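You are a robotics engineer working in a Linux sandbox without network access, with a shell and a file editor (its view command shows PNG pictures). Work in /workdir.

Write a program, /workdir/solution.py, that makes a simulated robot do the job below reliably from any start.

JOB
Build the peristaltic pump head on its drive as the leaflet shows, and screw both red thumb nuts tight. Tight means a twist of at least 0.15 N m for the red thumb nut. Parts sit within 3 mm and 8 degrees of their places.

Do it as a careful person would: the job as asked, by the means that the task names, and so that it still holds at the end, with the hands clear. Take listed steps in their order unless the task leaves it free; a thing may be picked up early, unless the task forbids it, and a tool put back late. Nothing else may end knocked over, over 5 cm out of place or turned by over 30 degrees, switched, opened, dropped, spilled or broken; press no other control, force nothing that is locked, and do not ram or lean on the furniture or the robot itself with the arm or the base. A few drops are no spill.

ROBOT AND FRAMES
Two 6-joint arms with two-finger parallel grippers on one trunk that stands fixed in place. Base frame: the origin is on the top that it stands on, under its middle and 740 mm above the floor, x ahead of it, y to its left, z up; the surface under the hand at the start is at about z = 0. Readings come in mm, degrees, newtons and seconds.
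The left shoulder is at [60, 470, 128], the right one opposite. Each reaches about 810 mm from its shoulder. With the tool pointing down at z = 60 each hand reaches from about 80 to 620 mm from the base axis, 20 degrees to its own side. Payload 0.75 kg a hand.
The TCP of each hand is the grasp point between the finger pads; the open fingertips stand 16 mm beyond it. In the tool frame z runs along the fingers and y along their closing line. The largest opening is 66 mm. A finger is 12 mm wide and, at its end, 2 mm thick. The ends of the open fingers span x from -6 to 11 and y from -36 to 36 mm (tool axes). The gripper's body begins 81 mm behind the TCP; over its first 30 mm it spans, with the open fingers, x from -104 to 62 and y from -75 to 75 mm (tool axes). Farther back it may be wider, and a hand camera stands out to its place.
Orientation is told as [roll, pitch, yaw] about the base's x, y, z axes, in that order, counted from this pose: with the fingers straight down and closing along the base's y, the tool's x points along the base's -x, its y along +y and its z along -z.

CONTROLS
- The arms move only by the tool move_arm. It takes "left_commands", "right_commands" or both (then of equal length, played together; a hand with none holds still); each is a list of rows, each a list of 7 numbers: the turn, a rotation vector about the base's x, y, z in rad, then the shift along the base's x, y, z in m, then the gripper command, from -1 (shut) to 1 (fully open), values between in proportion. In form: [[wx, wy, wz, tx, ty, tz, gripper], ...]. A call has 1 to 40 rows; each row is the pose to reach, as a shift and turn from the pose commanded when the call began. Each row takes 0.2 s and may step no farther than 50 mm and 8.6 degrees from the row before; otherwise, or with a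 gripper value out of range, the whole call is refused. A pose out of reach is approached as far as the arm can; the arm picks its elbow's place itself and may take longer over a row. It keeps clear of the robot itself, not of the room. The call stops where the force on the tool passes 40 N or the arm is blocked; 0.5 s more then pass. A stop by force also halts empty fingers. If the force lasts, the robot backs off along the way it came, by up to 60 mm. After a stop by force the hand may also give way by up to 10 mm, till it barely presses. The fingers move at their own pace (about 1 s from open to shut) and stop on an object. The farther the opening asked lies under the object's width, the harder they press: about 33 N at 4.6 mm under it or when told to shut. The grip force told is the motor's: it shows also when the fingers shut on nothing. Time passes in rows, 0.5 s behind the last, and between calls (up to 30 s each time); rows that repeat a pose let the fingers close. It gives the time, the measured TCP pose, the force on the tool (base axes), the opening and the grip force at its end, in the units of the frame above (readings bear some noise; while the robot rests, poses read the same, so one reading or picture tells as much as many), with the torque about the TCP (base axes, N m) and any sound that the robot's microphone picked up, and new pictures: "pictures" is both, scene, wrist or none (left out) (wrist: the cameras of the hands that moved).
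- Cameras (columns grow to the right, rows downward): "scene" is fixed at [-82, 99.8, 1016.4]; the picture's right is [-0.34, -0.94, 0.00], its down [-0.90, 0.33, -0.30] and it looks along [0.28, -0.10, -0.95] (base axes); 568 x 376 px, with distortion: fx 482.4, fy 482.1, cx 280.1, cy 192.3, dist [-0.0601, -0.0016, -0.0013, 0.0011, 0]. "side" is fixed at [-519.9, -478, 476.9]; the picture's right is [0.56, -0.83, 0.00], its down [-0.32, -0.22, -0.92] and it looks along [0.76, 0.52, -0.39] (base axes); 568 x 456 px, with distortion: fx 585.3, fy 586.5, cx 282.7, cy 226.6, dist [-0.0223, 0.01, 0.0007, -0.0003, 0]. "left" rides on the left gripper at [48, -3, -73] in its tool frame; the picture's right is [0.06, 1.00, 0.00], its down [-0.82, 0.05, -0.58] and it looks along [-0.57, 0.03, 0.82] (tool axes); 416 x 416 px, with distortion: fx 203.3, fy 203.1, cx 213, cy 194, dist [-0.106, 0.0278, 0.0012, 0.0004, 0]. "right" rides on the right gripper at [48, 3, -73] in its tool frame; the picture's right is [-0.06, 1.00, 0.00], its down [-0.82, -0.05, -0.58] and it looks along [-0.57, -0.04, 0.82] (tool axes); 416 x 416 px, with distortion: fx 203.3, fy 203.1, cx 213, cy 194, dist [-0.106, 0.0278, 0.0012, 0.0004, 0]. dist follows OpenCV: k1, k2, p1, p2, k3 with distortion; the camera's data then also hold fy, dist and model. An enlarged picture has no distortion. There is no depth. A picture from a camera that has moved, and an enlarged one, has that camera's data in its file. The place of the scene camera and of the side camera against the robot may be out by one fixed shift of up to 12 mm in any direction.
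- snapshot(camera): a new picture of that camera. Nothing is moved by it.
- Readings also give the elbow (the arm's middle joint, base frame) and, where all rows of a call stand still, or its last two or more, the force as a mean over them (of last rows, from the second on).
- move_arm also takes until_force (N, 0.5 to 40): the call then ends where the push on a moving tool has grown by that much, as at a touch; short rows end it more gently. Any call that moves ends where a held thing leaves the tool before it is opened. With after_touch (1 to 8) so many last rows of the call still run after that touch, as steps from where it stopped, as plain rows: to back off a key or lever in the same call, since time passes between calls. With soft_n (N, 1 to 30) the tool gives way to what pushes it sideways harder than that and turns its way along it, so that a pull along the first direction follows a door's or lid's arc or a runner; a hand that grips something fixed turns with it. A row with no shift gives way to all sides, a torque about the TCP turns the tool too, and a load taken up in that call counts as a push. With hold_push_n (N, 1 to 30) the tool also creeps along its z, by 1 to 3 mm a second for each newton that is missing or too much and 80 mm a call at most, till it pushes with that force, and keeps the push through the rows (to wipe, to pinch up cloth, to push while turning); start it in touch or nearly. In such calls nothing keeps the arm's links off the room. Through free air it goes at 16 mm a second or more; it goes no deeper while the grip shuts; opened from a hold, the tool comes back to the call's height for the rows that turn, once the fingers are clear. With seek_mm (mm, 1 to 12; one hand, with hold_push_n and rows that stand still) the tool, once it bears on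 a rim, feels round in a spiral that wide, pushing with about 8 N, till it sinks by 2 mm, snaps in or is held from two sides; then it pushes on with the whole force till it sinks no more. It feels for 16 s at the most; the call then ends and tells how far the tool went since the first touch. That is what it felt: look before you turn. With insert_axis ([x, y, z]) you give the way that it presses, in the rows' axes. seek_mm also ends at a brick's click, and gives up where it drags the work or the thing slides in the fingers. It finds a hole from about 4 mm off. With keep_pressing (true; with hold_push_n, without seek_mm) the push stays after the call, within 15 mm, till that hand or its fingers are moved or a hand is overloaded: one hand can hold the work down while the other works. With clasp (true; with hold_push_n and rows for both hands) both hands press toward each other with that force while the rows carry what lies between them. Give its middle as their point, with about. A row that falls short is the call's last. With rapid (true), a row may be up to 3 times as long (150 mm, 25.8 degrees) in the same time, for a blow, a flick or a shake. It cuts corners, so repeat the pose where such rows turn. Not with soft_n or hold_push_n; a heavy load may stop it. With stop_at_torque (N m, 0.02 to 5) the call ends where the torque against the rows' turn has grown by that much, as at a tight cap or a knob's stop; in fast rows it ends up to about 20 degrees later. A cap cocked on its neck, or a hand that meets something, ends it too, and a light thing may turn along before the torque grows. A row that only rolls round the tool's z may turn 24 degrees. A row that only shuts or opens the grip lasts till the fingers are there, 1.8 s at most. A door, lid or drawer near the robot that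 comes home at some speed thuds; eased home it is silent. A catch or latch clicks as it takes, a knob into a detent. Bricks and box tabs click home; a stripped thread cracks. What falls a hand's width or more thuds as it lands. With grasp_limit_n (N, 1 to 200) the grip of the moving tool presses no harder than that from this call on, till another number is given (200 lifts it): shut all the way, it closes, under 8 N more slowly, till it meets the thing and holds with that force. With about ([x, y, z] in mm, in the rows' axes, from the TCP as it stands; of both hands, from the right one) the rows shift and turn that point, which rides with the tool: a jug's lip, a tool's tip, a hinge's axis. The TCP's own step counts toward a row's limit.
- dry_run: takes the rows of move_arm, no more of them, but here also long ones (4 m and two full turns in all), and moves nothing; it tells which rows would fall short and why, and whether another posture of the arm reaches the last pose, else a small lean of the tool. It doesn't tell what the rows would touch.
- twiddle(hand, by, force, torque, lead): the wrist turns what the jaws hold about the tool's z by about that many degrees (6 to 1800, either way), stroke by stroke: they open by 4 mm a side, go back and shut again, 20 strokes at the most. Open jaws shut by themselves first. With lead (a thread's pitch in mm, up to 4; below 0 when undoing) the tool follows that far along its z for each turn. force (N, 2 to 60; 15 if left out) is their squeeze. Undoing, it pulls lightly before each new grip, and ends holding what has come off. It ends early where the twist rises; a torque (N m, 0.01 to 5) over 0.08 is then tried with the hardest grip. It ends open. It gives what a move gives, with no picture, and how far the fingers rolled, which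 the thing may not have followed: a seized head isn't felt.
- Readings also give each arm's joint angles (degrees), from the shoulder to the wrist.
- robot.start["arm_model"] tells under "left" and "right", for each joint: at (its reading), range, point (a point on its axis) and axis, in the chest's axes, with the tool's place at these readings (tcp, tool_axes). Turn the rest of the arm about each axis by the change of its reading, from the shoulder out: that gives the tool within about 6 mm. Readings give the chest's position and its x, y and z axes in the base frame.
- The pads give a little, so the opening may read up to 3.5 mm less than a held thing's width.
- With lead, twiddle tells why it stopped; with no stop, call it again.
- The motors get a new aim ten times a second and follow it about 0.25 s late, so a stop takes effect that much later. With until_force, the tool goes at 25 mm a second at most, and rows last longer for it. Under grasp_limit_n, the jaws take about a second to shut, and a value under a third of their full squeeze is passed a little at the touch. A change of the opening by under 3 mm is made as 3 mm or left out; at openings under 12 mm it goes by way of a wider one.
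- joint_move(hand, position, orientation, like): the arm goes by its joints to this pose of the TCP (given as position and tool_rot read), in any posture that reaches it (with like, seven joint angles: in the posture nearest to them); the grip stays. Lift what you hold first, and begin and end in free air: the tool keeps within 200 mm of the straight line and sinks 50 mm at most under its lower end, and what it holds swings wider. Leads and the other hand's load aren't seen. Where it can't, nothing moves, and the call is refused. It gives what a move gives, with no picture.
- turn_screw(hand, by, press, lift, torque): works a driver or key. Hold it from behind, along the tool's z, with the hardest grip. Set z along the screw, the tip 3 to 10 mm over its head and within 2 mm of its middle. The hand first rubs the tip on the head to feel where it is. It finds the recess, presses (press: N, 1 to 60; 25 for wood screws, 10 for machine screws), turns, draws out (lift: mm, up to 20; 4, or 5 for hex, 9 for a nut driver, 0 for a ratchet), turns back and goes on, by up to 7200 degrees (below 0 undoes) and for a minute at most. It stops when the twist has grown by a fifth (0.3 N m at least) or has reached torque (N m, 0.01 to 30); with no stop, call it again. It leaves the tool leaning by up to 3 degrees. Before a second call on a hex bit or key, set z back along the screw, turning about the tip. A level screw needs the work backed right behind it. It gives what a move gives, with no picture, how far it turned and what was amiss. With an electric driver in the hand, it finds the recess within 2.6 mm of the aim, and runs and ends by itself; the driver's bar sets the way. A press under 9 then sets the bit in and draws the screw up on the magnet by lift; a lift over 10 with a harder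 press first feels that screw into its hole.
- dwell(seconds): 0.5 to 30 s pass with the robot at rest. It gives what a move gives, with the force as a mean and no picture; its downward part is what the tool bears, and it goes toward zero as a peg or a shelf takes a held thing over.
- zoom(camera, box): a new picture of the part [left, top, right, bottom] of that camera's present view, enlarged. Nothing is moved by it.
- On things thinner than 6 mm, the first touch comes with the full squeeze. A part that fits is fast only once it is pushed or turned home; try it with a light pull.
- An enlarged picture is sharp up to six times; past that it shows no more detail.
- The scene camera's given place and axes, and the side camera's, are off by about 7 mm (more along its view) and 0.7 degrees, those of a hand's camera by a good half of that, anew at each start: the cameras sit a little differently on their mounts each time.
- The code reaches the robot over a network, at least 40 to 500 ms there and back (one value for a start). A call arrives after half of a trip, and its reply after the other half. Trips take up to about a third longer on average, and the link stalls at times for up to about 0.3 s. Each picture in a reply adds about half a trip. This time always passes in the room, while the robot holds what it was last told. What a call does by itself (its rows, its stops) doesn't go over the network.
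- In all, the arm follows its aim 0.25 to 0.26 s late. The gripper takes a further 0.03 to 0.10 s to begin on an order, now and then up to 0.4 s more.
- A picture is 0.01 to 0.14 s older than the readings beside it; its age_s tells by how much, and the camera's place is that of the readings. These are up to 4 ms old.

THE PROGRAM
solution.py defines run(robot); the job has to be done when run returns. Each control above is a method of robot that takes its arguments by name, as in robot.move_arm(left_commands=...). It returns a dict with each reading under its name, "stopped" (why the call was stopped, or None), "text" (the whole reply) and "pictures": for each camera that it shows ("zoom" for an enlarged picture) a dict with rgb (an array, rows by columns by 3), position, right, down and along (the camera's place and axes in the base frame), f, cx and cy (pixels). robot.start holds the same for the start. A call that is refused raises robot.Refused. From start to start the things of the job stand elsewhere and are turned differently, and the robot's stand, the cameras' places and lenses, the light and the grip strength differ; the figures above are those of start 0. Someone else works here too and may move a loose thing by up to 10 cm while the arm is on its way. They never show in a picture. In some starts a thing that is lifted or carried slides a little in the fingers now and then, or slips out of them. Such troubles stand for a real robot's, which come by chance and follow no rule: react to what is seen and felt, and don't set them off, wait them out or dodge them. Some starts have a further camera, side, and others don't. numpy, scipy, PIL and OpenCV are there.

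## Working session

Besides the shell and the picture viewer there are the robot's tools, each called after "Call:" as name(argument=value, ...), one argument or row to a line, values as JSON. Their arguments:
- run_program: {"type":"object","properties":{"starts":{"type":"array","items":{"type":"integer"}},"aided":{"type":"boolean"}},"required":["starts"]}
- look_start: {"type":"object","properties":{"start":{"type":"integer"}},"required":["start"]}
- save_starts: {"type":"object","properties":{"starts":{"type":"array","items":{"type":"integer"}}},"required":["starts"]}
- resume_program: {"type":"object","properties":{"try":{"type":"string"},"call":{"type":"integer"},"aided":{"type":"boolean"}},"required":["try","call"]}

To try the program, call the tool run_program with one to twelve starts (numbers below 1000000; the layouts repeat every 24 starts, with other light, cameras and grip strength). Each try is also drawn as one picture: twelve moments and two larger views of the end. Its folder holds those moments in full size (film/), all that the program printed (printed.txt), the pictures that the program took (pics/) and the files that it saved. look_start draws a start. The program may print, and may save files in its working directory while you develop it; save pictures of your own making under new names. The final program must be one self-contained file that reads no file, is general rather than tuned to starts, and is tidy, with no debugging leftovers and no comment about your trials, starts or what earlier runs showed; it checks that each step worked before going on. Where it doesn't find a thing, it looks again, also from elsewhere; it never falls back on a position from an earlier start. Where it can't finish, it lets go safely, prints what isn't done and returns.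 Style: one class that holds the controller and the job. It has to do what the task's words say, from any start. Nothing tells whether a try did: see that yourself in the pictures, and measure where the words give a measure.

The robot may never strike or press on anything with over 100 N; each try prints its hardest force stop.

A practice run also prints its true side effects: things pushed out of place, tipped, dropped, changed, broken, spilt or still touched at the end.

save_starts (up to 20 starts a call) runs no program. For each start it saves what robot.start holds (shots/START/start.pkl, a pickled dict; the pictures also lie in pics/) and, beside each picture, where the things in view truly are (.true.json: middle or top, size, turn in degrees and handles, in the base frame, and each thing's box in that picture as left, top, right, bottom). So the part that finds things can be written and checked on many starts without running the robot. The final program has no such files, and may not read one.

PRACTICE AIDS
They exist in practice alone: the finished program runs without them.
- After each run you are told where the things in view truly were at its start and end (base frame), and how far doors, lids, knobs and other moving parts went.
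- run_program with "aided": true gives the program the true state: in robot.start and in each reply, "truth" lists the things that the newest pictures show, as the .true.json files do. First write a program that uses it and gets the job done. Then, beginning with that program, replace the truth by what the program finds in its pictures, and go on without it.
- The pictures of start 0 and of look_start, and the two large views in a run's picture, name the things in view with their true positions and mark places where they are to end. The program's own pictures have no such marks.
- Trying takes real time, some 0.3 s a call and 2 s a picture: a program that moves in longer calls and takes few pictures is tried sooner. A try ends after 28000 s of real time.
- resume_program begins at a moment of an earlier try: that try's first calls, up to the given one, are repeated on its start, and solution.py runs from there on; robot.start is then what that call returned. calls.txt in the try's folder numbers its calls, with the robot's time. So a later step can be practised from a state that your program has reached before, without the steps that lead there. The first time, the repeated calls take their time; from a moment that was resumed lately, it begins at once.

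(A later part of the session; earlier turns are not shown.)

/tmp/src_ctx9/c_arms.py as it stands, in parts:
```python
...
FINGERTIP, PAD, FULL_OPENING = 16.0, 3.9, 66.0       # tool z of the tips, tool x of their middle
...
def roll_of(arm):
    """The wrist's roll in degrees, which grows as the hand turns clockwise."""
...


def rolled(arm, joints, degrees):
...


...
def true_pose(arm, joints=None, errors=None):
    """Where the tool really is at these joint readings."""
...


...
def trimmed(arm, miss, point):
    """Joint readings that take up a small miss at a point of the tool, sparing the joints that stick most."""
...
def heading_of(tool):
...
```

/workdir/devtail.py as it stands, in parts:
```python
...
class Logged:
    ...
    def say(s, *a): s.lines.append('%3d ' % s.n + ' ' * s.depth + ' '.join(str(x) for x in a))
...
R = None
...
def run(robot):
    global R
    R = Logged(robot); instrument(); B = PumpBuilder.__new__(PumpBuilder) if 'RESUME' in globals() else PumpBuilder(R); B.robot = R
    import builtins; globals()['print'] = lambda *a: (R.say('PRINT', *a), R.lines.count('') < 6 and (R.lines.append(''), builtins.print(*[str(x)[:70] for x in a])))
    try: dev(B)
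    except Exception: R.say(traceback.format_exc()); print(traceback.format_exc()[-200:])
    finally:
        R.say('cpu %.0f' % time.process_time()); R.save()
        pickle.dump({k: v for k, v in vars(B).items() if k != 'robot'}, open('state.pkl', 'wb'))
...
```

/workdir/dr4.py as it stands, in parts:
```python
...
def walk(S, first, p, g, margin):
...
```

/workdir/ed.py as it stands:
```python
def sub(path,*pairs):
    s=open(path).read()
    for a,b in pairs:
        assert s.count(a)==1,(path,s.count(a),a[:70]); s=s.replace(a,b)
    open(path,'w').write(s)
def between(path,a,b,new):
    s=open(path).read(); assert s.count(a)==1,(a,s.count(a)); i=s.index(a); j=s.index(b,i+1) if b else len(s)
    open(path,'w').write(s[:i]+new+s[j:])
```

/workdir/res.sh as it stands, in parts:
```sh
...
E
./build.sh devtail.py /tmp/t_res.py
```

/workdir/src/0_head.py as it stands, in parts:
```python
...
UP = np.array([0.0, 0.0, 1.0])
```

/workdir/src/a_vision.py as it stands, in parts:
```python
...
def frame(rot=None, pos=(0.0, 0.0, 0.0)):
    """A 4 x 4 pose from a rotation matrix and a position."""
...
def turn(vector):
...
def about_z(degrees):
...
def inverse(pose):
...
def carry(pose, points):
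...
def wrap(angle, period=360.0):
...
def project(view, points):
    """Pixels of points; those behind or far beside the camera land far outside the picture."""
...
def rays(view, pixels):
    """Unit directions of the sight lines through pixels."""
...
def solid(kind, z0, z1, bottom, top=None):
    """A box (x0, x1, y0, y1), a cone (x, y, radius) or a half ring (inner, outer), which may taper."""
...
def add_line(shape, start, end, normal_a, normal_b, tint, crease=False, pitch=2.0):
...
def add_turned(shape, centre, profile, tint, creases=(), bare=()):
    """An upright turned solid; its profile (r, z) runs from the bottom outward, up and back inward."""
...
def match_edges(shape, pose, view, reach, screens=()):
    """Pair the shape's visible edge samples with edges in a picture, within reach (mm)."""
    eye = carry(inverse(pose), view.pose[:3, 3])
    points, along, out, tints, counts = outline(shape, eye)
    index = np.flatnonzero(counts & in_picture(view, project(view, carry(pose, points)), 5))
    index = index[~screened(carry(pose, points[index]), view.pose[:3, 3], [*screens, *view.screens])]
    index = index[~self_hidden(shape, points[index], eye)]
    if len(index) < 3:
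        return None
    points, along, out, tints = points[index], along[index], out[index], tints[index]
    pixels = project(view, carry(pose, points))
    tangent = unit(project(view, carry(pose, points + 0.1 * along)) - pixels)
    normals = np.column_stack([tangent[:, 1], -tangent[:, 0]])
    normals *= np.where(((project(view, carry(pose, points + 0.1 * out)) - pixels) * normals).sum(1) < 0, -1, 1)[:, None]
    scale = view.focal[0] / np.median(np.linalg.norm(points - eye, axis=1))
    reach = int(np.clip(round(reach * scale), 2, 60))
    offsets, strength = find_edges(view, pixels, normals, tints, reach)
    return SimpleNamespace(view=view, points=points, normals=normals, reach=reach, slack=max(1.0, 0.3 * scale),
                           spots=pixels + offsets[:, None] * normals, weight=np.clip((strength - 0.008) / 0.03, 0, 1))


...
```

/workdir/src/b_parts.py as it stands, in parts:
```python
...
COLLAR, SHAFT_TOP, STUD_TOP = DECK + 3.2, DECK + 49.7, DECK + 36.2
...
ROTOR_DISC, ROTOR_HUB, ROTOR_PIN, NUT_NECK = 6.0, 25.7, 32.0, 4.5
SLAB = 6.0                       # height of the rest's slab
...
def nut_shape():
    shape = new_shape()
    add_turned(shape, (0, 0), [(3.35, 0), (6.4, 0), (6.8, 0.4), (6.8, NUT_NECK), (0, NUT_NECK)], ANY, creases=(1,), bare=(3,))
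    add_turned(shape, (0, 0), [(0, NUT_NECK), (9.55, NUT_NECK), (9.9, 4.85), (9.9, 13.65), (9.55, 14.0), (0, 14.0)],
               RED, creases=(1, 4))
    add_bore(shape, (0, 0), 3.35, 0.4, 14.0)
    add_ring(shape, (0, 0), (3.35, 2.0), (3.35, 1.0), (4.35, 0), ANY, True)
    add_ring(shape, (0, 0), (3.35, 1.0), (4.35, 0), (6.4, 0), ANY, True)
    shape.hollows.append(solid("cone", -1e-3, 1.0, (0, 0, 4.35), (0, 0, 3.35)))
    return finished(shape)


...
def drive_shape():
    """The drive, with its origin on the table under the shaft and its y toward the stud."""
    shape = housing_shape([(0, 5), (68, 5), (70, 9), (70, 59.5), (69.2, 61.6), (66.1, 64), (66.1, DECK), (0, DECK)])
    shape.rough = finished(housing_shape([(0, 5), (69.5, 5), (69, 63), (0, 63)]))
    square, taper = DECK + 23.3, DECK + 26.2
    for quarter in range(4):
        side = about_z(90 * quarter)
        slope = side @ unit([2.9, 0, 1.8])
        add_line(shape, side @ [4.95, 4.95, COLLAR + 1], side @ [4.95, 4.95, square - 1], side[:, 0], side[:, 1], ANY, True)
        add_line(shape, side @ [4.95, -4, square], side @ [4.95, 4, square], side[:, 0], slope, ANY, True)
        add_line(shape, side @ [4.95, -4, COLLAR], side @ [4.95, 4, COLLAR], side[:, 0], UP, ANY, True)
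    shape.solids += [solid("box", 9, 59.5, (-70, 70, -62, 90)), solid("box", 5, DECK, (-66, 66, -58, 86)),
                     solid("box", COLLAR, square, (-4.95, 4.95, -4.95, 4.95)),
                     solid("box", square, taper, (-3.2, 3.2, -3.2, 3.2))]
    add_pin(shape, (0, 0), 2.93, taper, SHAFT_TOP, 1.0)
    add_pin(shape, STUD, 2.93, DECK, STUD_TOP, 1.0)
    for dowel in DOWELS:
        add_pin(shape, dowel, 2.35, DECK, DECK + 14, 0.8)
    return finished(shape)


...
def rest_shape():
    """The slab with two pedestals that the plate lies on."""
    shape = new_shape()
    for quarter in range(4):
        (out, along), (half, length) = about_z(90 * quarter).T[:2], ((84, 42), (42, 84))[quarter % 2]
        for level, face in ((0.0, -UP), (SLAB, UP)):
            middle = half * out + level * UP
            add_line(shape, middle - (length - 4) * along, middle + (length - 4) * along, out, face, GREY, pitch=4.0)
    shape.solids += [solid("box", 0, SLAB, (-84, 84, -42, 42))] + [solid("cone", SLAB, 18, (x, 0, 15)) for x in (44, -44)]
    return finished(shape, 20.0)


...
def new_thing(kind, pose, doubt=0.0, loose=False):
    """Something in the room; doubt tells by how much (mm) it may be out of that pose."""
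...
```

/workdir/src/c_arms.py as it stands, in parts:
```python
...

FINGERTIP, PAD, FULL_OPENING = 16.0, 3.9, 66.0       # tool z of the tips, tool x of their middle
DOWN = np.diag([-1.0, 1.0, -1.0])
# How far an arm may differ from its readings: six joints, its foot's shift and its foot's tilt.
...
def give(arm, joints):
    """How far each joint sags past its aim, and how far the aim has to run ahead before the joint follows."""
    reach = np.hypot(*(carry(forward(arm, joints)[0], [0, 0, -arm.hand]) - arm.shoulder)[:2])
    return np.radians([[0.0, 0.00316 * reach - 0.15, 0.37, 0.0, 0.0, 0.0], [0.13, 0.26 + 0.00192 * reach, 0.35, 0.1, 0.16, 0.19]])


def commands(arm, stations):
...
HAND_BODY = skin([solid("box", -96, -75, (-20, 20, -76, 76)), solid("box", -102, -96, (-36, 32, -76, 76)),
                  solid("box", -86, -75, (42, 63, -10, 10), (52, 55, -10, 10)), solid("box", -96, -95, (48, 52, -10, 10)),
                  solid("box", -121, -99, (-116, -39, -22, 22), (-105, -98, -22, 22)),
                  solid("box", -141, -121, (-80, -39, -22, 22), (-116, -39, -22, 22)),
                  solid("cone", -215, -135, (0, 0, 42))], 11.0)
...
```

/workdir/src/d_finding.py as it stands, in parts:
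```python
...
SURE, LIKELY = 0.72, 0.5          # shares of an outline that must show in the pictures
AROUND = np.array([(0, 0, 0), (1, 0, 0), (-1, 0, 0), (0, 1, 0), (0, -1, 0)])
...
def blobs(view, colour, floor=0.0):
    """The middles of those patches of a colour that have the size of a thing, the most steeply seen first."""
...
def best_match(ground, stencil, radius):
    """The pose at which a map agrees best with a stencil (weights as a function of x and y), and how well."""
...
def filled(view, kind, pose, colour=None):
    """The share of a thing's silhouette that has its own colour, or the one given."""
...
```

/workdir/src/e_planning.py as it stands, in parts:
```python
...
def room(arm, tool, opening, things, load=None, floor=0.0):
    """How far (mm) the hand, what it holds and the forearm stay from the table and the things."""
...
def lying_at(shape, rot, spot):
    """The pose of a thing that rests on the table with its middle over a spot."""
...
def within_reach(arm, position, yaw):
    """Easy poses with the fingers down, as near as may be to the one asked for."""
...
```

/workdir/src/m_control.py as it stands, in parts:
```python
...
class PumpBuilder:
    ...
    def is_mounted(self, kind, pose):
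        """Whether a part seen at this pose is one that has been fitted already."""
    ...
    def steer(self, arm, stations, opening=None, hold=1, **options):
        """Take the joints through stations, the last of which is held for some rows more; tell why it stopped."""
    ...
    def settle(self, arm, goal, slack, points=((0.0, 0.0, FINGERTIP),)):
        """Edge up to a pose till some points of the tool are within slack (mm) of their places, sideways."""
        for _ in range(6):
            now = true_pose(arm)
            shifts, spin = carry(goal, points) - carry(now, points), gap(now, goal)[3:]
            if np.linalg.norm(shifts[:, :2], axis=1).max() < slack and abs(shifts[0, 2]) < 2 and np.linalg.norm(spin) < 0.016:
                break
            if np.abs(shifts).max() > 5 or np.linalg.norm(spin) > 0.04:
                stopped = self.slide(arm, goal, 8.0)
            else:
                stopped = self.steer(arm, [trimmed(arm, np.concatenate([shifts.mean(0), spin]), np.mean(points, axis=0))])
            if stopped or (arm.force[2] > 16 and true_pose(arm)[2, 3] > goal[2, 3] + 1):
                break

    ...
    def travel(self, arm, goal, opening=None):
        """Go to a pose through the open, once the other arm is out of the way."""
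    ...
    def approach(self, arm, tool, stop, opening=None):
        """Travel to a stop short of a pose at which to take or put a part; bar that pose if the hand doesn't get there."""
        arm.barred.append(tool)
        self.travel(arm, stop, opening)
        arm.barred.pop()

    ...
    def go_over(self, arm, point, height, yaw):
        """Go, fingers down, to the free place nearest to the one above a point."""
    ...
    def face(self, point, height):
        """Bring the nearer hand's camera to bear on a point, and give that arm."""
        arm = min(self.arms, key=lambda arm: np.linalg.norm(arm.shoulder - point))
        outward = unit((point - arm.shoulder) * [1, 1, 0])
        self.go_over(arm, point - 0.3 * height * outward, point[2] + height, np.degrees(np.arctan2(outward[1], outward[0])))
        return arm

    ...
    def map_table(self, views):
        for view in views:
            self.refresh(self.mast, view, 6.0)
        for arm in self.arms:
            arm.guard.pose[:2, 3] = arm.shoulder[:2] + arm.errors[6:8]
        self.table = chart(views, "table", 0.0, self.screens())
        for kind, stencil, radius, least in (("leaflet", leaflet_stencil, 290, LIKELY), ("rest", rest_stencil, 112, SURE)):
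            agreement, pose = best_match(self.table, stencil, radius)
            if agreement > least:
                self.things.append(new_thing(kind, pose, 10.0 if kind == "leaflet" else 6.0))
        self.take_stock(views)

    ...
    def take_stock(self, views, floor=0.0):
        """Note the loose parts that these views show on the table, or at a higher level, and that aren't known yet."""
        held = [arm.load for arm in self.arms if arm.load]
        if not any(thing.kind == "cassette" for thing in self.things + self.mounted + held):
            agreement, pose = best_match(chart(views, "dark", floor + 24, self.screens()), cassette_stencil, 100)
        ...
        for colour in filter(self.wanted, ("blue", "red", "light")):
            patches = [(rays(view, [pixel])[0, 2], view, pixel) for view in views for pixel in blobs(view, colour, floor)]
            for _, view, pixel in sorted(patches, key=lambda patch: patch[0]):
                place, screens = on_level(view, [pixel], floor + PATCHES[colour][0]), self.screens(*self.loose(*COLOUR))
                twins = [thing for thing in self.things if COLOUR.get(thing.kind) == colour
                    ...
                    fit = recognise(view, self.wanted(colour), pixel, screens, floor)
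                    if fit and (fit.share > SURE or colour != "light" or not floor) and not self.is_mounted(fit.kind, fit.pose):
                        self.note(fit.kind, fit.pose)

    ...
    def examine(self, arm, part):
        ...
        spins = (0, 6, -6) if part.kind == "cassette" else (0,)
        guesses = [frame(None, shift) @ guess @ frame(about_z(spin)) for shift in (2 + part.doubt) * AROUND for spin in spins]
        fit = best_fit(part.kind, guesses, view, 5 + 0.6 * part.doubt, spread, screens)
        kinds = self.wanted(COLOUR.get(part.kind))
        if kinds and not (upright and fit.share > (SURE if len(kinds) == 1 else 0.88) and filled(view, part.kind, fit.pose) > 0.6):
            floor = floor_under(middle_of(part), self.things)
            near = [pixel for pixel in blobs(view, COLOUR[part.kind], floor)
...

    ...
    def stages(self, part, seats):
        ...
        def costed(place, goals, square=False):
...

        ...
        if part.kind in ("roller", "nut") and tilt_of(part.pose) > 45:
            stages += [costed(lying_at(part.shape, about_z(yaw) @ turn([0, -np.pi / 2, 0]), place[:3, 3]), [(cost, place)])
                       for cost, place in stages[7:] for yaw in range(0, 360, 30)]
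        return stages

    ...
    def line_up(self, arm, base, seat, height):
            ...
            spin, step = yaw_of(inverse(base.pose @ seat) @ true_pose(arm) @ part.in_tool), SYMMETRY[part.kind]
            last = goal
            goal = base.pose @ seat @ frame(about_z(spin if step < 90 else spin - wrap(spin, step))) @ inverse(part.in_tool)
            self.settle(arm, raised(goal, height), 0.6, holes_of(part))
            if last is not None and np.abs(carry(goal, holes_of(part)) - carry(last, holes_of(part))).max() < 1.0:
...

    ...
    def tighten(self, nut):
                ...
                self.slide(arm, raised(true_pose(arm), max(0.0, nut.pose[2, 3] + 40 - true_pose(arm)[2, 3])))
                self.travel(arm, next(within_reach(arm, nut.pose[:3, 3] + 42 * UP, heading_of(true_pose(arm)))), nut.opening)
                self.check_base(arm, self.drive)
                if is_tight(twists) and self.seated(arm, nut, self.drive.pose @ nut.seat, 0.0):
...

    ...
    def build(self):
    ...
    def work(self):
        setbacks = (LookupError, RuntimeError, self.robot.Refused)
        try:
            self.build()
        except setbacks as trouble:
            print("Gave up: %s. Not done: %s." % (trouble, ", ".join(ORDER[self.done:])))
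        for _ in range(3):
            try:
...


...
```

```bash
cd /workdir && cat src/d_finding.py src/e_planning.py
```

```text
# ---------------------------------------------------------------- finding things

CELL = 4.0
GROUND = np.stack(np.meshgrid(np.arange(-440, 680, CELL), np.arange(-640, 640, CELL), indexing="ij"), axis=-1)
COLOUR = {"rotor": "blue", "plate": "blue", "roller": "light", "nut": "red"}
# The patch that a thing of each colour makes: its height, and its least and greatest size (square mm).
PATCHES = {"blue": (14, 600, 6000), "light": (10, 130, 600), "red": (8, 90, 650), "brass": (3, 50, 900)}
# How a part may lie if it isn't upright: its tilt, and the step in which the tilt's direction is tried (degrees).
LIES = {"rotor": ((25, 60), (105, 45), (180, 360)), "plate": ((20, 60),), "roller": ((90, 30),),
        "nut": ((90, 30), (180, 360))}
SURE, LIKELY = 0.72, 0.5          # shares of an outline that must show in the pictures
AROUND = np.array([(0, 0, 0), (1, 0, 0), (-1, 0, 0), (0, 1, 0), (0, -1, 0)])


def chroma(view):
    """Red against green, blue against green, and brightness, as logarithms."""
    red, green, blue = cv2.split(np.log(cv2.GaussianBlur(view.rgb, (0, 0), 0.8) + 6))
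    return np.dstack([red - green, blue - green, green])


def table_colour(view):
    values = chroma(view).reshape(-1, 3)
    values = values[(values[:, 2] > 4.2) & (np.abs(values[:, 1]) < 0.25)]
    return np.median(values[values[:, 0] < np.percentile(values[:, 0], 10) + 0.08], axis=0)


def colours(view):
    """Masks of the colours that tell the things from the table and from each other."""
    if view.masks is None:
        red, blue, light = cv2.split(chroma(view) - view.arm.table.astype(np.float32))
        table = (red < 0.11) & (np.abs(blue) < 0.13) & (light > -1.0)
        if table.mean() > 0.03:
            light -= np.median(light[table])
        view.masks = {"table": table & (light > -0.7), "blue": (blue - 0.5 * red > 0.38) & (light > -1.3),
                      "red": (red > 0.55) & (blue > -0.35), "brass": (blue < -0.36) & (red > 0.25),
                      "light": (red >= 0.11) & (red < 0.45) & (np.abs(blue) < 0.25) & (light > -0.45),
                      "dark": (light < -0.65) & (blue < 0.3) & (red < 0.55)}
    return view.masks


def bright_spots(view, level):
    """Where something of a roller's size is brighter than what lies round it: on grey, its colour doesn't tell."""
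    scale = view.focal[0] / (view.pose[2, 3] - level)
    disc = cv2.getStructuringElement(cv2.MORPH_ELLIPSE, (int(22 * scale),) * 2)
    rise = np.minimum(cv2.morphologyEx(chroma(view)[..., 2], cv2.MORPH_TOPHAT, disc), 0.3) * colours(view)["light"]
    rise = cv2.GaussianBlur(rise, (0, 0), 4 * scale)
    rows, columns = np.nonzero((rise > 0.08) & (rise == cv2.dilate(rise, np.ones((int(8 * scale),) * 2))))
    return list(zip(columns, rows))


def blobs(view, colour, floor=0.0):
    """The middles of those patches of a colour that have the size of a thing, the most steeply seen first."""
    level, least, most = np.add(PATCHES[colour], (floor, 0, 0))
    if colour == "light" and floor:
        return bright_spots(view, level)
    mask = cv2.morphologyEx(colours(view)[colour].astype(np.uint8), cv2.MORPH_CLOSE, np.ones((3, 3)))
    _, _, stats, centres = cv2.connectedComponentsWithStats(mask)
    found = []
    for area, centre in zip(stats[1:, cv2.CC_STAT_AREA], centres[1:]):
        way, right, down = rays(view, centre + [(0, 0), (1, 0), (0, 1)])
        size = area * np.linalg.norm(cross(right - way, down - way)) * ((view.pose[2, 3] - level) / way[2]) ** 2
        if area >= 12 and way[2] < -0.6 and least < size < most:
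            found.append((way[2], tuple(centre)))
    return [centre for _, centre in sorted(found)]


def chart(views, colour, level, screens):
    """A map of a level plane: 1 where the views show this colour, -1 where another, 0 where none sees it."""
    points = np.dstack([GROUND, np.full(GROUND.shape[:2], level)])
    votes, weights = 0.0, 1e-3
    for view in views:
        clear = np.ones(view.rgb.shape[:2], np.float32)
        for shape, pose, _ in [*screens, *view.screens]:
            corners = carry(pose, shape.skin)
            corners = corners[(corners - view.pose[:3, 3]) @ view.pose[:3, 2] > 5]
            if len(corners):
                cv2.fillConvexPoly(clear, cv2.convexHull(project(view, corners).astype(np.int32)), 0)
        pixels = project(view, points)
        weight = sampled(clear, pixels) * np.maximum(unit(view.pose[:3, 3] - points)[..., 2] - 0.45, 0) ** 2
        votes = votes + weight * sampled(2 * colours(view)[colour].astype(np.float32) - 1, pixels)
        weights = weights + weight
    return (votes / weights).astype(np.float32)


def best_match(ground, stencil, radius):
    """The pose at which a map agrees best with a stencil (weights as a function of x and y), and how well."""
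    steps = np.arange(-(radius // CELL), radius // CELL + 1) * CELL
    cells = np.stack(np.meshgrid(steps, steps, [0.0], indexing="ij"), axis=-1)[:, :, 0]
    best = (-1.0, None)
    for yaw in range(0, 360, 3):
        weights = stencil(cells @ about_z(yaw)).astype(np.float32)
        scores = cv2.filter2D(ground, -1, weights / np.abs(weights).sum(), borderType=cv2.BORDER_CONSTANT)
        cell = np.unravel_index(scores.argmax(), scores.shape)
        if scores[cell] > best[0]:
            best = (float(scores[cell]), frame(about_z(yaw), (*GROUND[cell], 0.0)))
    return best


def leaflet_stencil(points):
    """Bare table before the leaflet's front edge and beside its corners, and none behind the edge."""
    aside, behind = np.abs(points[..., 0]) - 210, points[..., 1] + 96
    return ((aside < 0) * ((-24 < behind) & (behind < 0)) - 1.0 * ((aside < 0) & (0 < behind) & (behind < 24))
            + 4.0 * ((4 < aside) & (aside < 40) & (-8 < behind) & (behind < 20)))


def cassette_stencil(points):
    outside = distance(SHAPES["cassette"].solids, points + [0, 0, 25])
    return 1.5 * (outside < -0.5) - 1.0 * ((9 < outside) & (outside < 16))


def rest_stencil(points):
    outside = distance(SHAPES["rest"].solids, points + [0, 0, 1])
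    return 1.0 * ((5 < outside) & (outside < 16)) - 0.8 * (outside < -0.5)


def merit(fit):
    """By how many the edge samples that show outnumber those that don't."""
    return fit.count * (2 - 1 / fit.share) if fit.count else -np.inf


def filled(view, kind, pose, colour=None):
    """The share of a thing's silhouette that has its own colour, or the one given."""
    shape, inside = SHAPES[kind].rough or SHAPES[kind], np.zeros(view.rgb.shape[:2], np.uint8)
    cv2.fillConvexPoly(inside, cv2.convexHull(np.round(project(view, carry(pose, shape.skin))).astype(np.int32)), 1)
    inside = cv2.erode(inside, np.ones((3, 3))) > 0
    masks = colours(view)
    return masks[colour or COLOUR[kind]][inside].sum() / (inside.sum() - 0.7 * masks["dark"][inside].sum() + 1)


def best_fit(kind, guesses, view, reach, spread, screens=()):
    """The best of the fits from several guesses; a disc's pins or holes are tried all round."""
    shape, distinct = SHAPES[kind], []
    fits = [fit_shape(shape, guess, view, (reach, (reach + 2.6) / 2, 2.6), spread, screens) for guess in guesses]
    for fit in sorted(fits, key=merit, reverse=True):
        if len(distinct) < 3 and all(np.linalg.norm(gap(fit.pose, other.pose)[3:]) > 0.15 for other in distinct):
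            distinct.append(fit)
    if kind in ("rotor", "plate"):
        spun = [fit_shape(shape, fit.pose @ frame(about_z(yaw)), view, (1.6,), spread, screens)
                for fit in distinct for yaw in range(-45, 45, 6)]
        distinct = sorted(spun, key=merit)[-3:]
    return max((fit_shape(shape, fit.pose, view, (2.0, 1.0, 0.6), spread, screens) for fit in distinct), key=merit)


def fit_near(shape, guess, view, reaches, spread, screens=()):
    """A fit that is tried again from all round the guess unless it is a good one."""
    fit = fit_shape(shape, guess, view, reaches, spread, screens)
    if fit.share > 0.64:
        return fit
    return max((fit_shape(shape, frame(None, shift) @ guess, view, ladder, spread, screens)
                for shift in 0.6 * reaches[0] * AROUND for ladder in (reaches, reaches[1:])), key=merit)


def fit_held(part, view):
    """A held part's pose in the tool's frame; it may have slid or tipped between the pads."""
    kind = "held roller" if part.kind == "roller" else part.kind
    fit = fit_shape(SHAPES[kind], part.in_tool, view, (4, 2, 1, 0.6), (3, 0.5, 2, 1, 3, 3))
    if fit.share > 0.8:
        return fit
    pads = frame(None, (0, 0, 10))
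    guesses = [pads @ frame(turn([0, tip, 0]), (x, 0, z)) @ inverse(pads) @ part.in_tool
               for x, z in ((0, 0), (0, 4), (4, 0), (-4, 0)) for tip in (0.0, 0.08, -0.08, 0.22, -0.22)]
    other = best_fit(kind, guesses, view, 3.0, (4, 0.5, 4, 1, 6, 4))
    return other if merit(other) > merit(fit) + 15 else fit


def either_way_up(fit, view, screens):
    """The better of a nut's fit and the fit with its neck at the other end."""
    guess = upended(SHAPES["nut"], fit.pose) @ frame(None, -NUT_NECK * UP)
    return max(fit, fit_shape(SHAPES["nut"], guess, view, (2, 1, 0.6), (3, 3, 3, 1.5, 1.5, 3), screens), key=merit)


def fit_drive(kind, view, pixel, height):
    """The drive's pose, given the pixel of a point on its shaft."""
    x, y, _ = on_level(view, [pixel], height)[0]
    guesses = [frame(about_z(yaw), (x, y, 0.0)) for yaw in range(0, 360, 15)]
    return best_fit(kind, guesses, view, 12.0, (5, 5, 12, 4, 4, 10))


def recognise(view, kinds, pixel, screens, floor):
    """The part of one of some kinds that a picture shows at a pixel, however it lies; None if there is none."""
    def resting(kind, rot):
        shape = SHAPES[kind]
        height = ((shape.middle - shape.skin) @ rot[2]).max() + max(floor, 12 if kind == "plate" else 0)
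        return frame(rot, on_level(view, [pixel], height)[0] - rot @ shape.middle)

    best = None
    for askew in (False, True):
        for kind in kinds:
            rots = [turn(np.radians(tilt) * about_z(heading)[0]) for tilt, step in LIES[kind]
                    for heading in range(0, 360, step)] if askew else [np.eye(3)]
            guesses = [pose for pose in (resting(kind, rot) for rot in rots) if filled(view, kind, pose) > 0.45]
            if guesses:
                spread = (6, 6, 10 if kind == "plate" else 4, *((10, 10) if askew else (1.5, 1.5)), 10)
                fit = best_fit(kind, guesses, view, SHAPES[kind].radius / 5 + 2, spread, screens)
                fit.kind, fit.merit = kind, merit(fit) * (0.8 if askew else 1.0)
                if fit.share > LIKELY and fit.count >= 40 and filled(view, kind, fit.pose) > 0.6 \
                        and (not best or fit.merit > best.merit):
                    best = fit
        if best and best.share > (SURE if len(kinds) == 1 else 0.92):
            break
    return best

# ---------------------------------------------------------------- planning grips and routes

def grip_table(point, depth, across, width, play, yaws, leans, cost=0.0):
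    """Ways to hold a part: this point of it lies between the pads, depth above the fingertips."""
    grips = []
    for lean in leans:
        for yaw in yaws:
            rot = about_z(yaw) @ turn([0.0, np.radians(lean), 0.0]) @ DOWN
            grips.append(SimpleNamespace(
                tool=frame(rot, point - rot @ [across, 0.0, FINGERTIP - depth]), yaw=yaw, lean=lean,
                style=(width, depth, lean), width=width, opening=min(FULL_OPENING, width + 2 * play),
                square=not lean and across < 1, cost=cost + (min(abs(lean), 50) / 15) ** 1.5))
    return grips


ALL_ROUND, LEANS = range(0, 360, 15), (0, 15, -15, 30, -30, 45, -45)
SLIGHT_LEANS = (4, -4, 7, -7)
GRIPS = {
    "rotor": (grip_table((0, 0, 20), 7, 2.0, 21.0, 6, range(45, 360, 90), [0])
              + grip_table((0, 0, 3), 2, 2.5, 58.0, 4, ALL_ROUND, (*LEANS, 60, -60), 4.0)),
    "roller": (grip_table((0, 0, 12), 7, 2.5, 16.0, 6, ALL_ROUND, LEANS)
               + grip_table((0, 0, 13), 6, 2.5, 16.0, 5, ALL_ROUND, SLIGHT_LEANS, 4.0)
               + grip_table((0, 0, 12), 6, 6.0, 16.0, 5, ALL_ROUND, LEANS[:5], 3.0)
               + grip_table((0, 0, 9.5), 1.0, 3.0, 16.0, 6, ALL_ROUND, (45, -45), 2.0)
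               + grip_table((0, 0, 9.5), 4.0, 3.0, 16.0, 6, (0, 180), (90, -90))),
    "plate": grip_table((0, 0, 5), 4, 2.5, 58.0, 4, ALL_ROUND, LEANS[:5]),
    "cassette": grip_table((0, 62, 16), 9, 2.5, 24.0, 7, (90, 270), LEANS[:5]),
    "nut": (grip_table((0, 0, 9.5), 6, 0.5, 20.4, 6, ALL_ROUND, LEANS)
            + grip_table((0, 0, 10.5), 5, 1.5, 20.4, 5, ALL_ROUND, SLIGHT_LEANS, 4.0)
            + grip_table((0, 0, 9.5), 5, 6.0, 20.4, 5, ALL_ROUND, LEANS, 3.0)
            + grip_table((0, 0, 9.0), 2.0, 3.0, 20.4, 6, ALL_ROUND, (45, -45), 2.0)
            + grip_table((0, 0, 6.5), 2.0, 3.0, 20.4, 6, ALL_ROUND, (135, -135))
            + grip_table((0, 0, 9.0), 5.0, 3.0, 20.4, 6, (0, 180), (90, -90))),
}
SYMMETRY = {"rotor": 90, "roller": 15, "plate": 90, "cassette": 360, "nut": 15}
STANDOFF, WIDE_BERTH, TRAVEL_HEIGHT = 45.0, 22.0, 190.0
EASY, DETOUR = 14.0, 5.0          # costs: the most for a way that is taken at once, and that of a change of grip


def backed_off(tool, length):
    return tool @ frame(None, (0, 0, -length))


def raised(pose, height):
    return frame(pose[:3, :3], pose[:3, 3] + height * UP)


def room(arm, tool, opening, things, load=None, floor=0.0):
    """How far (mm) the hand, what it holds and the forearm stay from the table and the things."""
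    hand, stand = hand_shape(round(opening)), posture(arm, tool)
    points = [carry(tool, hand.skin), np.linspace(stand.elbow, stand.wrist, 12)]
    needs = [hand.room, np.full(12, 40.0)]
    if load:
        points.append(carry(tool @ load.in_tool, load.shape.skin))
        needs.append(np.zeros(len(load.shape.skin)))
    points, needs = np.vstack(points), np.concatenate(needs)
    least = min(WIDE_BERTH + 20, (points[:, 2] - floor - needs).min())
    for thing in things:
        near = ((points - middle_of(thing)) ** 2).sum(1) < (thing.shape.radius + thing.doubt + least + needs) ** 2
        if near.any():
            apart = distance(thing.shape.solids, carry(inverse(thing.pose), points[near]))
            least = min(least, (apart - needs[near]).min() - thing.doubt)
    return least


def hold_cost(arm, part, pose, tool, opening, things, putting=False):
    """What speaks against taking a part that lies at a pose, or against putting it there."""
    if tool[2, 2] > -0.45:
        return np.inf
    stations = [raised(tool, 1.4 * way) if putting else backed_off(tool, way) for way in (0, STANDOFF / 3, STANDOFF)]
    cost = max(strain(arm, station) for station in stations)
    if cost == np.inf or any(np.linalg.norm(gap(tool, bar) * [1, 1, 1, 60, 60, 60]) < 12 for bar in arm.barred):
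        return np.inf
    floor = lowest(part.shape, pose)
    least = min(room(arm, station, opening, things, floor=floor if floor < 4 else 0.0) for station in stations)
    if least < (0.5 if putting else -3.5):
        return np.inf
    cost += 12 / (least + 0.5) if least > 0.5 else 30 - 8 * least
    return cost + max(0.0, 6 - room(arm, tool, opening, [arm.guard], floor=-50)) / 1.5


def best_put(arm, part, in_tool, opening, places, things):
    """The easiest way to put a held part at one of some places, each given with the cost of going on from there."""
    best, grip = SimpleNamespace(cost=np.inf), inverse(in_tool)
    for onward, place in sorted(places, key=lambda pair: pair[0]):
        for spin in range(0, 360, SYMMETRY[part.kind]) if onward + 1 < best.cost else []:
            pose = place @ frame(about_z(spin))
            cost = onward + hold_cost(arm, part, pose, pose @ grip, opening, things, True)
            if cost < best.cost:
                best = SimpleNamespace(cost=cost, pose=pose, place=place)
    return best


def best_transfer(arms, part, places, things, square=False):
    """The best way in which one hand can take a part and put it at one of some places; its cost may be infinite."""
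    styles, best = {}, SimpleNamespace(cost=np.inf)
    for grip in GRIPS[part.kind]:
        if grip.square or not square:
            styles.setdefault((grip.style, grip.yaw % SYMMETRY[part.kind]), []).append(grip)
    ends = [part.pose, upended(part.shape, part.pose)] if part.kind == "roller" and is_lying(part.pose) else [part.pose]
    onward = min([cost for cost, _ in places], default=np.inf)
    for grips, arm, pose in product(sorted(styles.values(), key=lambda grips: grips[0].cost), arms, ends):
        if grips[0].cost + onward < best.cost:
            cost, grip = min(((grip.cost + hold_cost(arm, part, pose, pose @ grip.tool, grip.opening, things), grip)
                              for grip in grips), key=lambda pair: pair[0])
            if cost + onward < best.cost:
                cost += best_put(arm, part, inverse(grip.tool), grip.opening, places, things).cost
                if cost < best.cost:
                    best = SimpleNamespace(arm=arm, grip=grip, pose=pose, cost=cost)
    return best


def sweep(arm, opening, things):
    """The least and the greatest roll (degrees) through which the wrist can turn freely where it is."""
    ends, needed = [], min(10.0, room(arm, true_pose(arm), opening, things) - 1)
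    for step in (-10, 10):
        roll = roll_of(arm)
        while (roll + step) / step < 16 and room(arm, true_pose(arm, rolled(arm, arm.joints, roll + step)), opening, things) > needed:
            roll += step
        ends.append(roll)
    return ends


def free_spots(table, radius, arms, things):
    """Bare and roomy places on the table: some that both hands reach, and some for each hand alone."""
    bare = (table > 0.4).astype(np.uint8)
    whole = cv2.fillConvexPoly(np.zeros_like(bare), cv2.convexHull(cv2.findNonZero(cv2.erode(bare, np.ones((7, 7))))), 1)
    clear, inside = (cv2.distanceTransform(mask, cv2.DIST_L2, 5)[::3, ::3] * CELL for mask in (bare, whole))
    points = np.pad(GROUND[::3, ::3][(clear > radius + 6) & (inside > 120)], ((0, 0), (0, 1)))
    low, high = (np.min([distance(thing.shape.solids, carry(inverse(thing.pose), points + height * UP)) - thing.doubt
                         for thing in things if height < thing.shape.middle[2] * 2], axis=0) for height in (3, 60))
    roomy, spots = np.minimum(low - radius, 40) + 0.4 * np.minimum(high, 130) - 0.03 * np.abs(points[:, 1]), []
    for group, count, easy in ((arms, 8, 530), (arms[:1], 11, 380), (arms[1:], 14, 380)):
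        reach = np.max([np.linalg.norm((points - arm.shoulder)[:, :2], axis=1) for arm in group], axis=0)
        for index in np.argsort(np.maximum(reach - easy, 0) - roomy):
            if len(spots) == count:
                break
            if low[index] > radius + 12 and all(np.linalg.norm(points[index] - spot) > 35 for spot in spots):
                spots.append(points[index])
    return spots


def lying_at(shape, rot, spot):
    """The pose of a thing that rests on the table with its middle over a spot."""
    return frame(rot, spot - rot @ shape.middle * [1, 1, 0] - lowest(shape, frame(rot)) * UP)


def open_ground(arm):
    return np.array([220.0, 200.0 * arm.side])


def within_reach(arm, position, yaw):
    """Easy poses with the fingers down, as near as may be to the one asked for."""
    easy = np.append(open_ground(arm), position[2])
    for share in np.linspace(0, 1, 21):
        for change in (0, 30, -30, 60, -60, 90, -90, 135, -135, 180):
            pose = tool_pose(position + share * (easy - position), yaw + change)
            if strain(arm, pose) < 3:
                yield pose


def route(arm, goal, opening, things):
    """A path to a pose that gives everything a wide berth, except as it begins and ends; None if there is none."""
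    start, chance, things = true_pose(arm), np.random.default_rng(0), [*things, arm.guard]
    ends = [(pose[:3, 3], room(arm, pose, opening, things, arm.load)) for pose in (start, goal)]
    if room(arm, goal, opening, things[:-1], arm.load) < -1:
        return None

    def leg(first, last):
        least = np.inf
        for pose in glide(arm, first, last, 12.0):
            free = room(arm, pose, opening, things, arm.load)
            need = min([berth] + [at_end - 1.5 + 0.15 * np.linalg.norm(pose[:3, 3] - end) for end, at_end in ends])
            if free < need or (strain(arm, pose) == np.inf and np.linalg.norm(pose[:3, 3] - ends[0][0]) > 30):
                return None
            least = min(least, free)
        return glide(arm, first, last, float(np.clip(1.2 * least, 12, 36)))

    def onward(pose, scatter):
        """A stop higher up, or at random one that lies aside and toward the arm's open ground."""
        rise, inward, upright = scatter * chance.random(3)
        stop = raised(pose, max(TRAVEL_HEIGHT - pose[2, 3], 0.0) * (1 - rise))
        stop[:2, 3] += inward ** 2 * (open_ground(arm) - stop[:2, 3])
        return nudged(stop, scatter * chance.normal(size=6) * [35, 35, 15, 0.1, 0.1, 0.3]
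                      + np.append(np.zeros(3), upright * swing_between(pose[:3, 2], -UP)))

    def shortest(stops):
        if len(stops) < 2:
            return []
        return next(poses + shortest(stops[i:]) for i in range(len(stops) - 1, 0, -1)
                    for poses in [leg(stops[0], stops[i]) or (i == 1 and glide(arm, *stops[:2], 12.0))] if poses)

    trees = [[start]], [[goal]]       # rows of stops that lead away from either end
    for attempt in range(800):
        berth = WIDE_BERTH if attempt < 300 else WIDE_BERTH / 2
        tree, other = trees[attempt % 2], trees[1 - attempt % 2]
        branch = tree[chance.integers(len(tree))]
        branch = branch + [onward(branch[-1], min(attempt // 2 / 12, 1.0))]
        if leg(*branch[-2:]):
            tree.append(branch)
            for link in other[:-3:-1]:
                if leg(branch[-1], link[-1]):
                    return shortest(link + branch[::-1] if attempt % 2 else branch + link[::-1])
    return None
```

```bash
cd /workdir && cp -r src backup/src_ctx11 && cat build.sh && ./build.sh && awk 'length>120{print FILENAME":"FNR": "length}' src/*.py; python3 -m pyflakes solution.py 2>&1 | head; python3 - <<'E'
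import ast,re
s=open('solution.py').read()
t=ast.parse(s)
names=[n.name for n in ast.walk(t) if isinstance(n,(ast.FunctionDef,ast.ClassDef))]
for n in t.body:
    if isinstance(n,ast.Assign):
        for x in ast.walk(n.targets[0]):
            if isinstance(x,ast.Name): names.append(x.id)
for n in names:
    if len(re.findall(r'\b'+n+r'\b',s))<2: print('unused',n)
print(len(s.splitlines()), len(s))
E
```

```text
#!/bin/bash
# usage: build.sh [tail files]
cd /workdir; cat src/*.py "$@" > solution.py; python3 -m py_compile solution.py && wc -l solution.py
1957 solution.py
src/a_vision.py:332: 121
src/b_parts.py:49: 126
src/b_parts.py:106: 124
src/b_parts.py:136: 122
src/c_arms.py:99: 130
src/c_arms.py:210: 122
src/e_planning.py:118: 134
src/e_planning.py:127: 121
src/m_control.py:114: 126
src/m_control.py:119: 122
src/m_control.py:157: 123
src/m_control.py:177: 124
src/m_control.py:259: 123
src/m_control.py:283: 122
src/m_control.py:291: 128
src/m_control.py:311: 126
src/m_control.py:314: 131
src/m_control.py:404: 123
src/m_control.py:499: 124
src/m_control.py:655: 125
python3.13: No module named pyflakes
unused __init__
unused PAD
1957 100547
```

```bash
cd /workdir && cat > /tmp/e.py <<'E'
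from ed import *
sub('src/a_vision.py',
 ('''    normals *= np.where(((project(view, carry(pose, points + 0.1 * out)) - pixels) * normals).sum(1) < 0, -1, 1)[:, None]
''','''    outward = project(view, carry(pose, points + 0.1 * out)) - pixels
    normals[(outward * normals).sum(1) < 0] *= -1
'''))
sub('src/b_parts.py',
 ('''    add_turned(shape, (0, 0), [(3.35, 0), (6.4, 0), (6.8, 0.4), (6.8, NUT_NECK), (0, NUT_NECK)], ANY, creases=(1,), bare=(3,))
''','''    add_turned(shape, (0, 0), [(3.35, 0), (6.4, 0), (6.8, 0.4), (6.8, NUT_NECK), (0, NUT_NECK)],
               ANY, creases=(1,), bare=(3,))
'''),
 ('''        add_line(shape, side @ [4.95, 4.95, COLLAR + 1], side @ [4.95, 4.95, square - 1], side[:, 0], side[:, 1], ANY, True)
''','''        add_line(shape, side @ [4.95, 4.95, COLLAR + 1], side @ [4.95, 4.95, square - 1], *side.T[:2], ANY, True)
'''),
 ('''    shape.solids += [solid("box", 0, SLAB, (-84, 84, -42, 42))] + [solid("cone", SLAB, 18, (x, 0, 15)) for x in (44, -44)]
''','''    shape.solids += [solid("box", 0, SLAB, (-84, 84, -42, 42)),
                     solid("cone", SLAB, 18, (44, 0, 15)), solid("cone", SLAB, 18, (-44, 0, 15))]
'''))
sub('src/c_arms.py',
 ('''FINGERTIP, PAD, FULL_OPENING = 16.0, 3.9, 66.0       # tool z of the tips, tool x of their middle
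''','''FINGERTIP, FULL_OPENING = 16.0, 66.0       # tool z of the fingertips, and the jaws' widest gap
'''),
 ('''    return np.radians([[0.0, 0.00316 * reach - 0.15, 0.37, 0.0, 0.0, 0.0], [0.13, 0.26 + 0.00192 * reach, 0.35, 0.1, 0.16, 0.19]])
''','''    return np.radians([[0.0, 0.00316 * reach - 0.15, 0.37, 0.0, 0.0, 0.0],
                       [0.13, 0.26 + 0.00192 * reach, 0.35, 0.1, 0.16, 0.19]])
'''),
 ('''                  solid("box", -86, -75, (42, 63, -10, 10), (52, 55, -10, 10)), solid("box", -96, -95, (48, 52, -10, 10)),
''','''                  solid("box", -86, -75, (42, 63, -10, 10), (52, 55, -10, 10)),
                  solid("box", -96, -95, (48, 52, -10, 10)),
'''))
sub('src/e_planning.py',
 ('''    ends, needed = [], min(10.0, room(arm, true_pose(arm), opening, things) - 1)
    for step in (-10, 10):
        roll = roll_of(arm)
        while (roll + step) / step < 16 and room(arm, true_pose(arm, rolled(arm, arm.joints, roll + step)), opening, things) > needed:
''','''    def room_at(roll):
        return room(arm, true_pose(arm, rolled(arm, arm.joints, roll)), opening, things)

    ends, needed = [], min(10.0, room_at(roll_of(arm)) - 1)
    for step in (-10, 10):
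        roll = roll_of(arm)
        while (roll + step) / step < 16 and room_at(roll + step) > needed:
'''),
 ('''    whole = cv2.fillConvexPoly(np.zeros_like(bare), cv2.convexHull(cv2.findNonZero(cv2.erode(bare, np.ones((7, 7))))), 1)
''','''    border = cv2.convexHull(cv2.findNonZero(cv2.erode(bare, np.ones((7, 7)))))
    whole = cv2.fillConvexPoly(np.zeros_like(bare), border, 1)
'''))
sub('src/m_control.py',
 ('''            if np.linalg.norm(shifts[:, :2], axis=1).max() < slack and abs(shifts[0, 2]) < 2 and np.linalg.norm(spin) < 0.016:
                break
''','''            aside = np.linalg.norm(shifts[:, :2], axis=1).max()
            if aside < slack and abs(shifts[0, 2]) < 2 and np.linalg.norm(spin) < 0.016:
                break
'''),
 ('''                stopped = self.steer(arm, [trimmed(arm, np.concatenate([shifts.mean(0), spin]), np.mean(points, axis=0))])
''','''                stopped = self.steer(arm, [trimmed(arm, np.append(shifts.mean(0), spin), np.mean(points, axis=0))])
'''),
 ('''        """Travel to a stop short of a pose at which to take or put a part; bar that pose if the hand doesn't get there."""
''','''        """Travel to a stop short of a pose at which to take or put a part; bar that pose if the way fails."""
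'''),
 ('''        self.go_over(arm, point - 0.3 * height * outward, point[2] + height, np.degrees(np.arctan2(outward[1], outward[0])))
''','''        yaw = np.degrees(np.arctan2(outward[1], outward[0]))
        self.go_over(arm, point - 0.3 * height * outward, point[2] + height, yaw)
'''),
 ('''        for kind, stencil, radius, least in (("leaflet", leaflet_stencil, 290, LIKELY), ("rest", rest_stencil, 112, SURE)):
            agreement, pose = best_match(self.table, stencil, radius)
            if agreement > least:
                self.things.append(new_thing(kind, pose, 10.0 if kind == "leaflet" else 6.0))
''','''        for kind, stencil, radius, least, doubt in (("leaflet", leaflet_stencil, 290, LIKELY, 10.0),
                                                    ("rest", rest_stencil, 112, SURE, 6.0)):
            agreement, pose = best_match(self.table, stencil, radius)
            if agreement > least:
                self.things.append(new_thing(kind, pose, doubt))
'''),
 ('''            patches = [(rays(view, [pixel])[0, 2], view, pixel) for view in views for pixel in blobs(view, colour, floor)]
            for _, view, pixel in sorted(patches, key=lambda patch: patch[0]):
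''','''            patches = [(view, pixel) for view in views for pixel in blobs(view, colour, floor)]
            for view, pixel in sorted(patches, key=lambda patch: rays(*patch)[0, 2]):
'''),
 ('''                    if fit and (fit.share > SURE or colour != "light" or not floor) and not self.is_mounted(fit.kind, fit.pose):
''','''                    least = SURE if colour == "light" and floor else LIKELY
                    if fit and fit.share > least and not self.is_mounted(fit.kind, fit.pose):
'''),
 ('''        guesses = [frame(None, shift) @ guess @ frame(about_z(spin)) for shift in (2 + part.doubt) * AROUND for spin in spins]
''','''        guesses = [frame(None, shift) @ guess @ frame(about_z(spin))
                   for shift in (2 + part.doubt) * AROUND for spin in spins]
'''),
 ('''        if kinds and not (upright and fit.share > (SURE if len(kinds) == 1 else 0.88) and filled(view, part.kind, fit.pose) > 0.6):
''','''        least = SURE if len(kinds) == 1 else 0.88
        if kinds and not (upright and fit.share > least and filled(view, part.kind, fit.pose) > 0.6):
'''),
 ('''            stages += [costed(lying_at(part.shape, about_z(yaw) @ turn([0, -np.pi / 2, 0]), place[:3, 3]), [(cost, place)])
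''','''            on_side = turn([0, -np.pi / 2, 0])
            stages += [costed(lying_at(part.shape, about_z(yaw) @ on_side, place[:3, 3]), [(cost, place)])
'''),
 ('''            last = goal
            goal = base.pose @ seat @ frame(about_z(spin if step < 90 else spin - wrap(spin, step))) @ inverse(part.in_tool)
''','''            spin = spin if step < 90 else spin - wrap(spin, step)
            last, goal = goal, base.pose @ seat @ frame(about_z(spin)) @ inverse(part.in_tool)
'''),
 ('''                self.travel(arm, next(within_reach(arm, nut.pose[:3, 3] + 42 * UP, heading_of(true_pose(arm)))), nut.opening)
''','''                above = next(within_reach(arm, nut.pose[:3, 3] + 42 * UP, heading_of(true_pose(arm))))
                self.travel(arm, above, nut.opening)
'''))
E
python3 /tmp/e.py; tail -c 200 src/b_parts.py | cat -A | tail -8; for f in src/*.py; do echo $f; head -c 30 $f | cat -A | head -2; tail -c 30 $f | cat -A | tail -3; done
```

```text
pe.solids, carry(inverse(thing.pose), line)) < 0.5].max(initial=0.0)$
               for thing in things if not thing.loose)$
$
$
def lowest(shape, pose):$
    return carry(pose, shape.skin)[:, 2].min()$
$
$
src/0_head.py
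"""Builds the peristaltic pump= np.array([0.0, 0.0, 1.0])$
$
$
src/a_vision.py
# ----------------------------, error=error, match=match)$
$
$
src/b_parts.py
# ----------------------------se, shape.skin)[:, 2].min()$
$
$
src/c_arms.py
$
$
ng)).fingers]$
    return view$
src/d_finding.py
# ----------------------------       break$
    return best$
$
src/e_planning.py
# ----------------------------+ link[::-1])$
    return None$
src/m_control.py
# ----------------------------    PumpBuilder(robot).work()$
```

```bash
cd /workdir && python3 - <<'E'
import glob
fs=sorted(glob.glob('src/*.py'))
for f in fs:
    s=open(f).read().strip('\n')+'\n'
    if f!=fs[-1]: s+='\n\n'
    open(f,'w').write(s)
E
cat > /tmp/e.py <<'E'
from ed import *
sub('src/m_control.py',
 ('''        setbacks = (LookupError, RuntimeError, self.robot.Refused)
        try:
            self.build()
        except setbacks as trouble:
''','''        """Do the job; whatever ends it, leave the hands empty and clear."""
        try:
            self.build()
        except Exception as trouble:
'''),
 ('''            except setbacks as trouble:
                print(trouble)
''','''            except Exception as trouble:
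                print(trouble)
'''))
sub('devtail.py', ("""    import builtins; globals()['print'] = lambda *a: (R.say('PRINT', *a),""", """    import builtins, sys; globals()['print'] = lambda *a: (R.say('PRINT', *a, '' if isinstance(sys.exception(), (RuntimeError, type(None))) else traceback.format_exc()),"""))
E
python3 /tmp/e.py; ./build.sh devtail.py; awk 'length>120{print FILENAME":"FNR": "length}' src/*.py; export OMP_NUM_THREADS=1; timeout 500 python3 feas.py 3 2>&1 | tail -12
```

```text
2082 solution.py
3 rot:r0/2 rol:r15/7 rol:r0/4 rol:r-15/7 rol:r0/5 pla:r0/2 cas:l0/3 nut:r4/45>(64,-208)r0/6[23s] nut:l0/6
```

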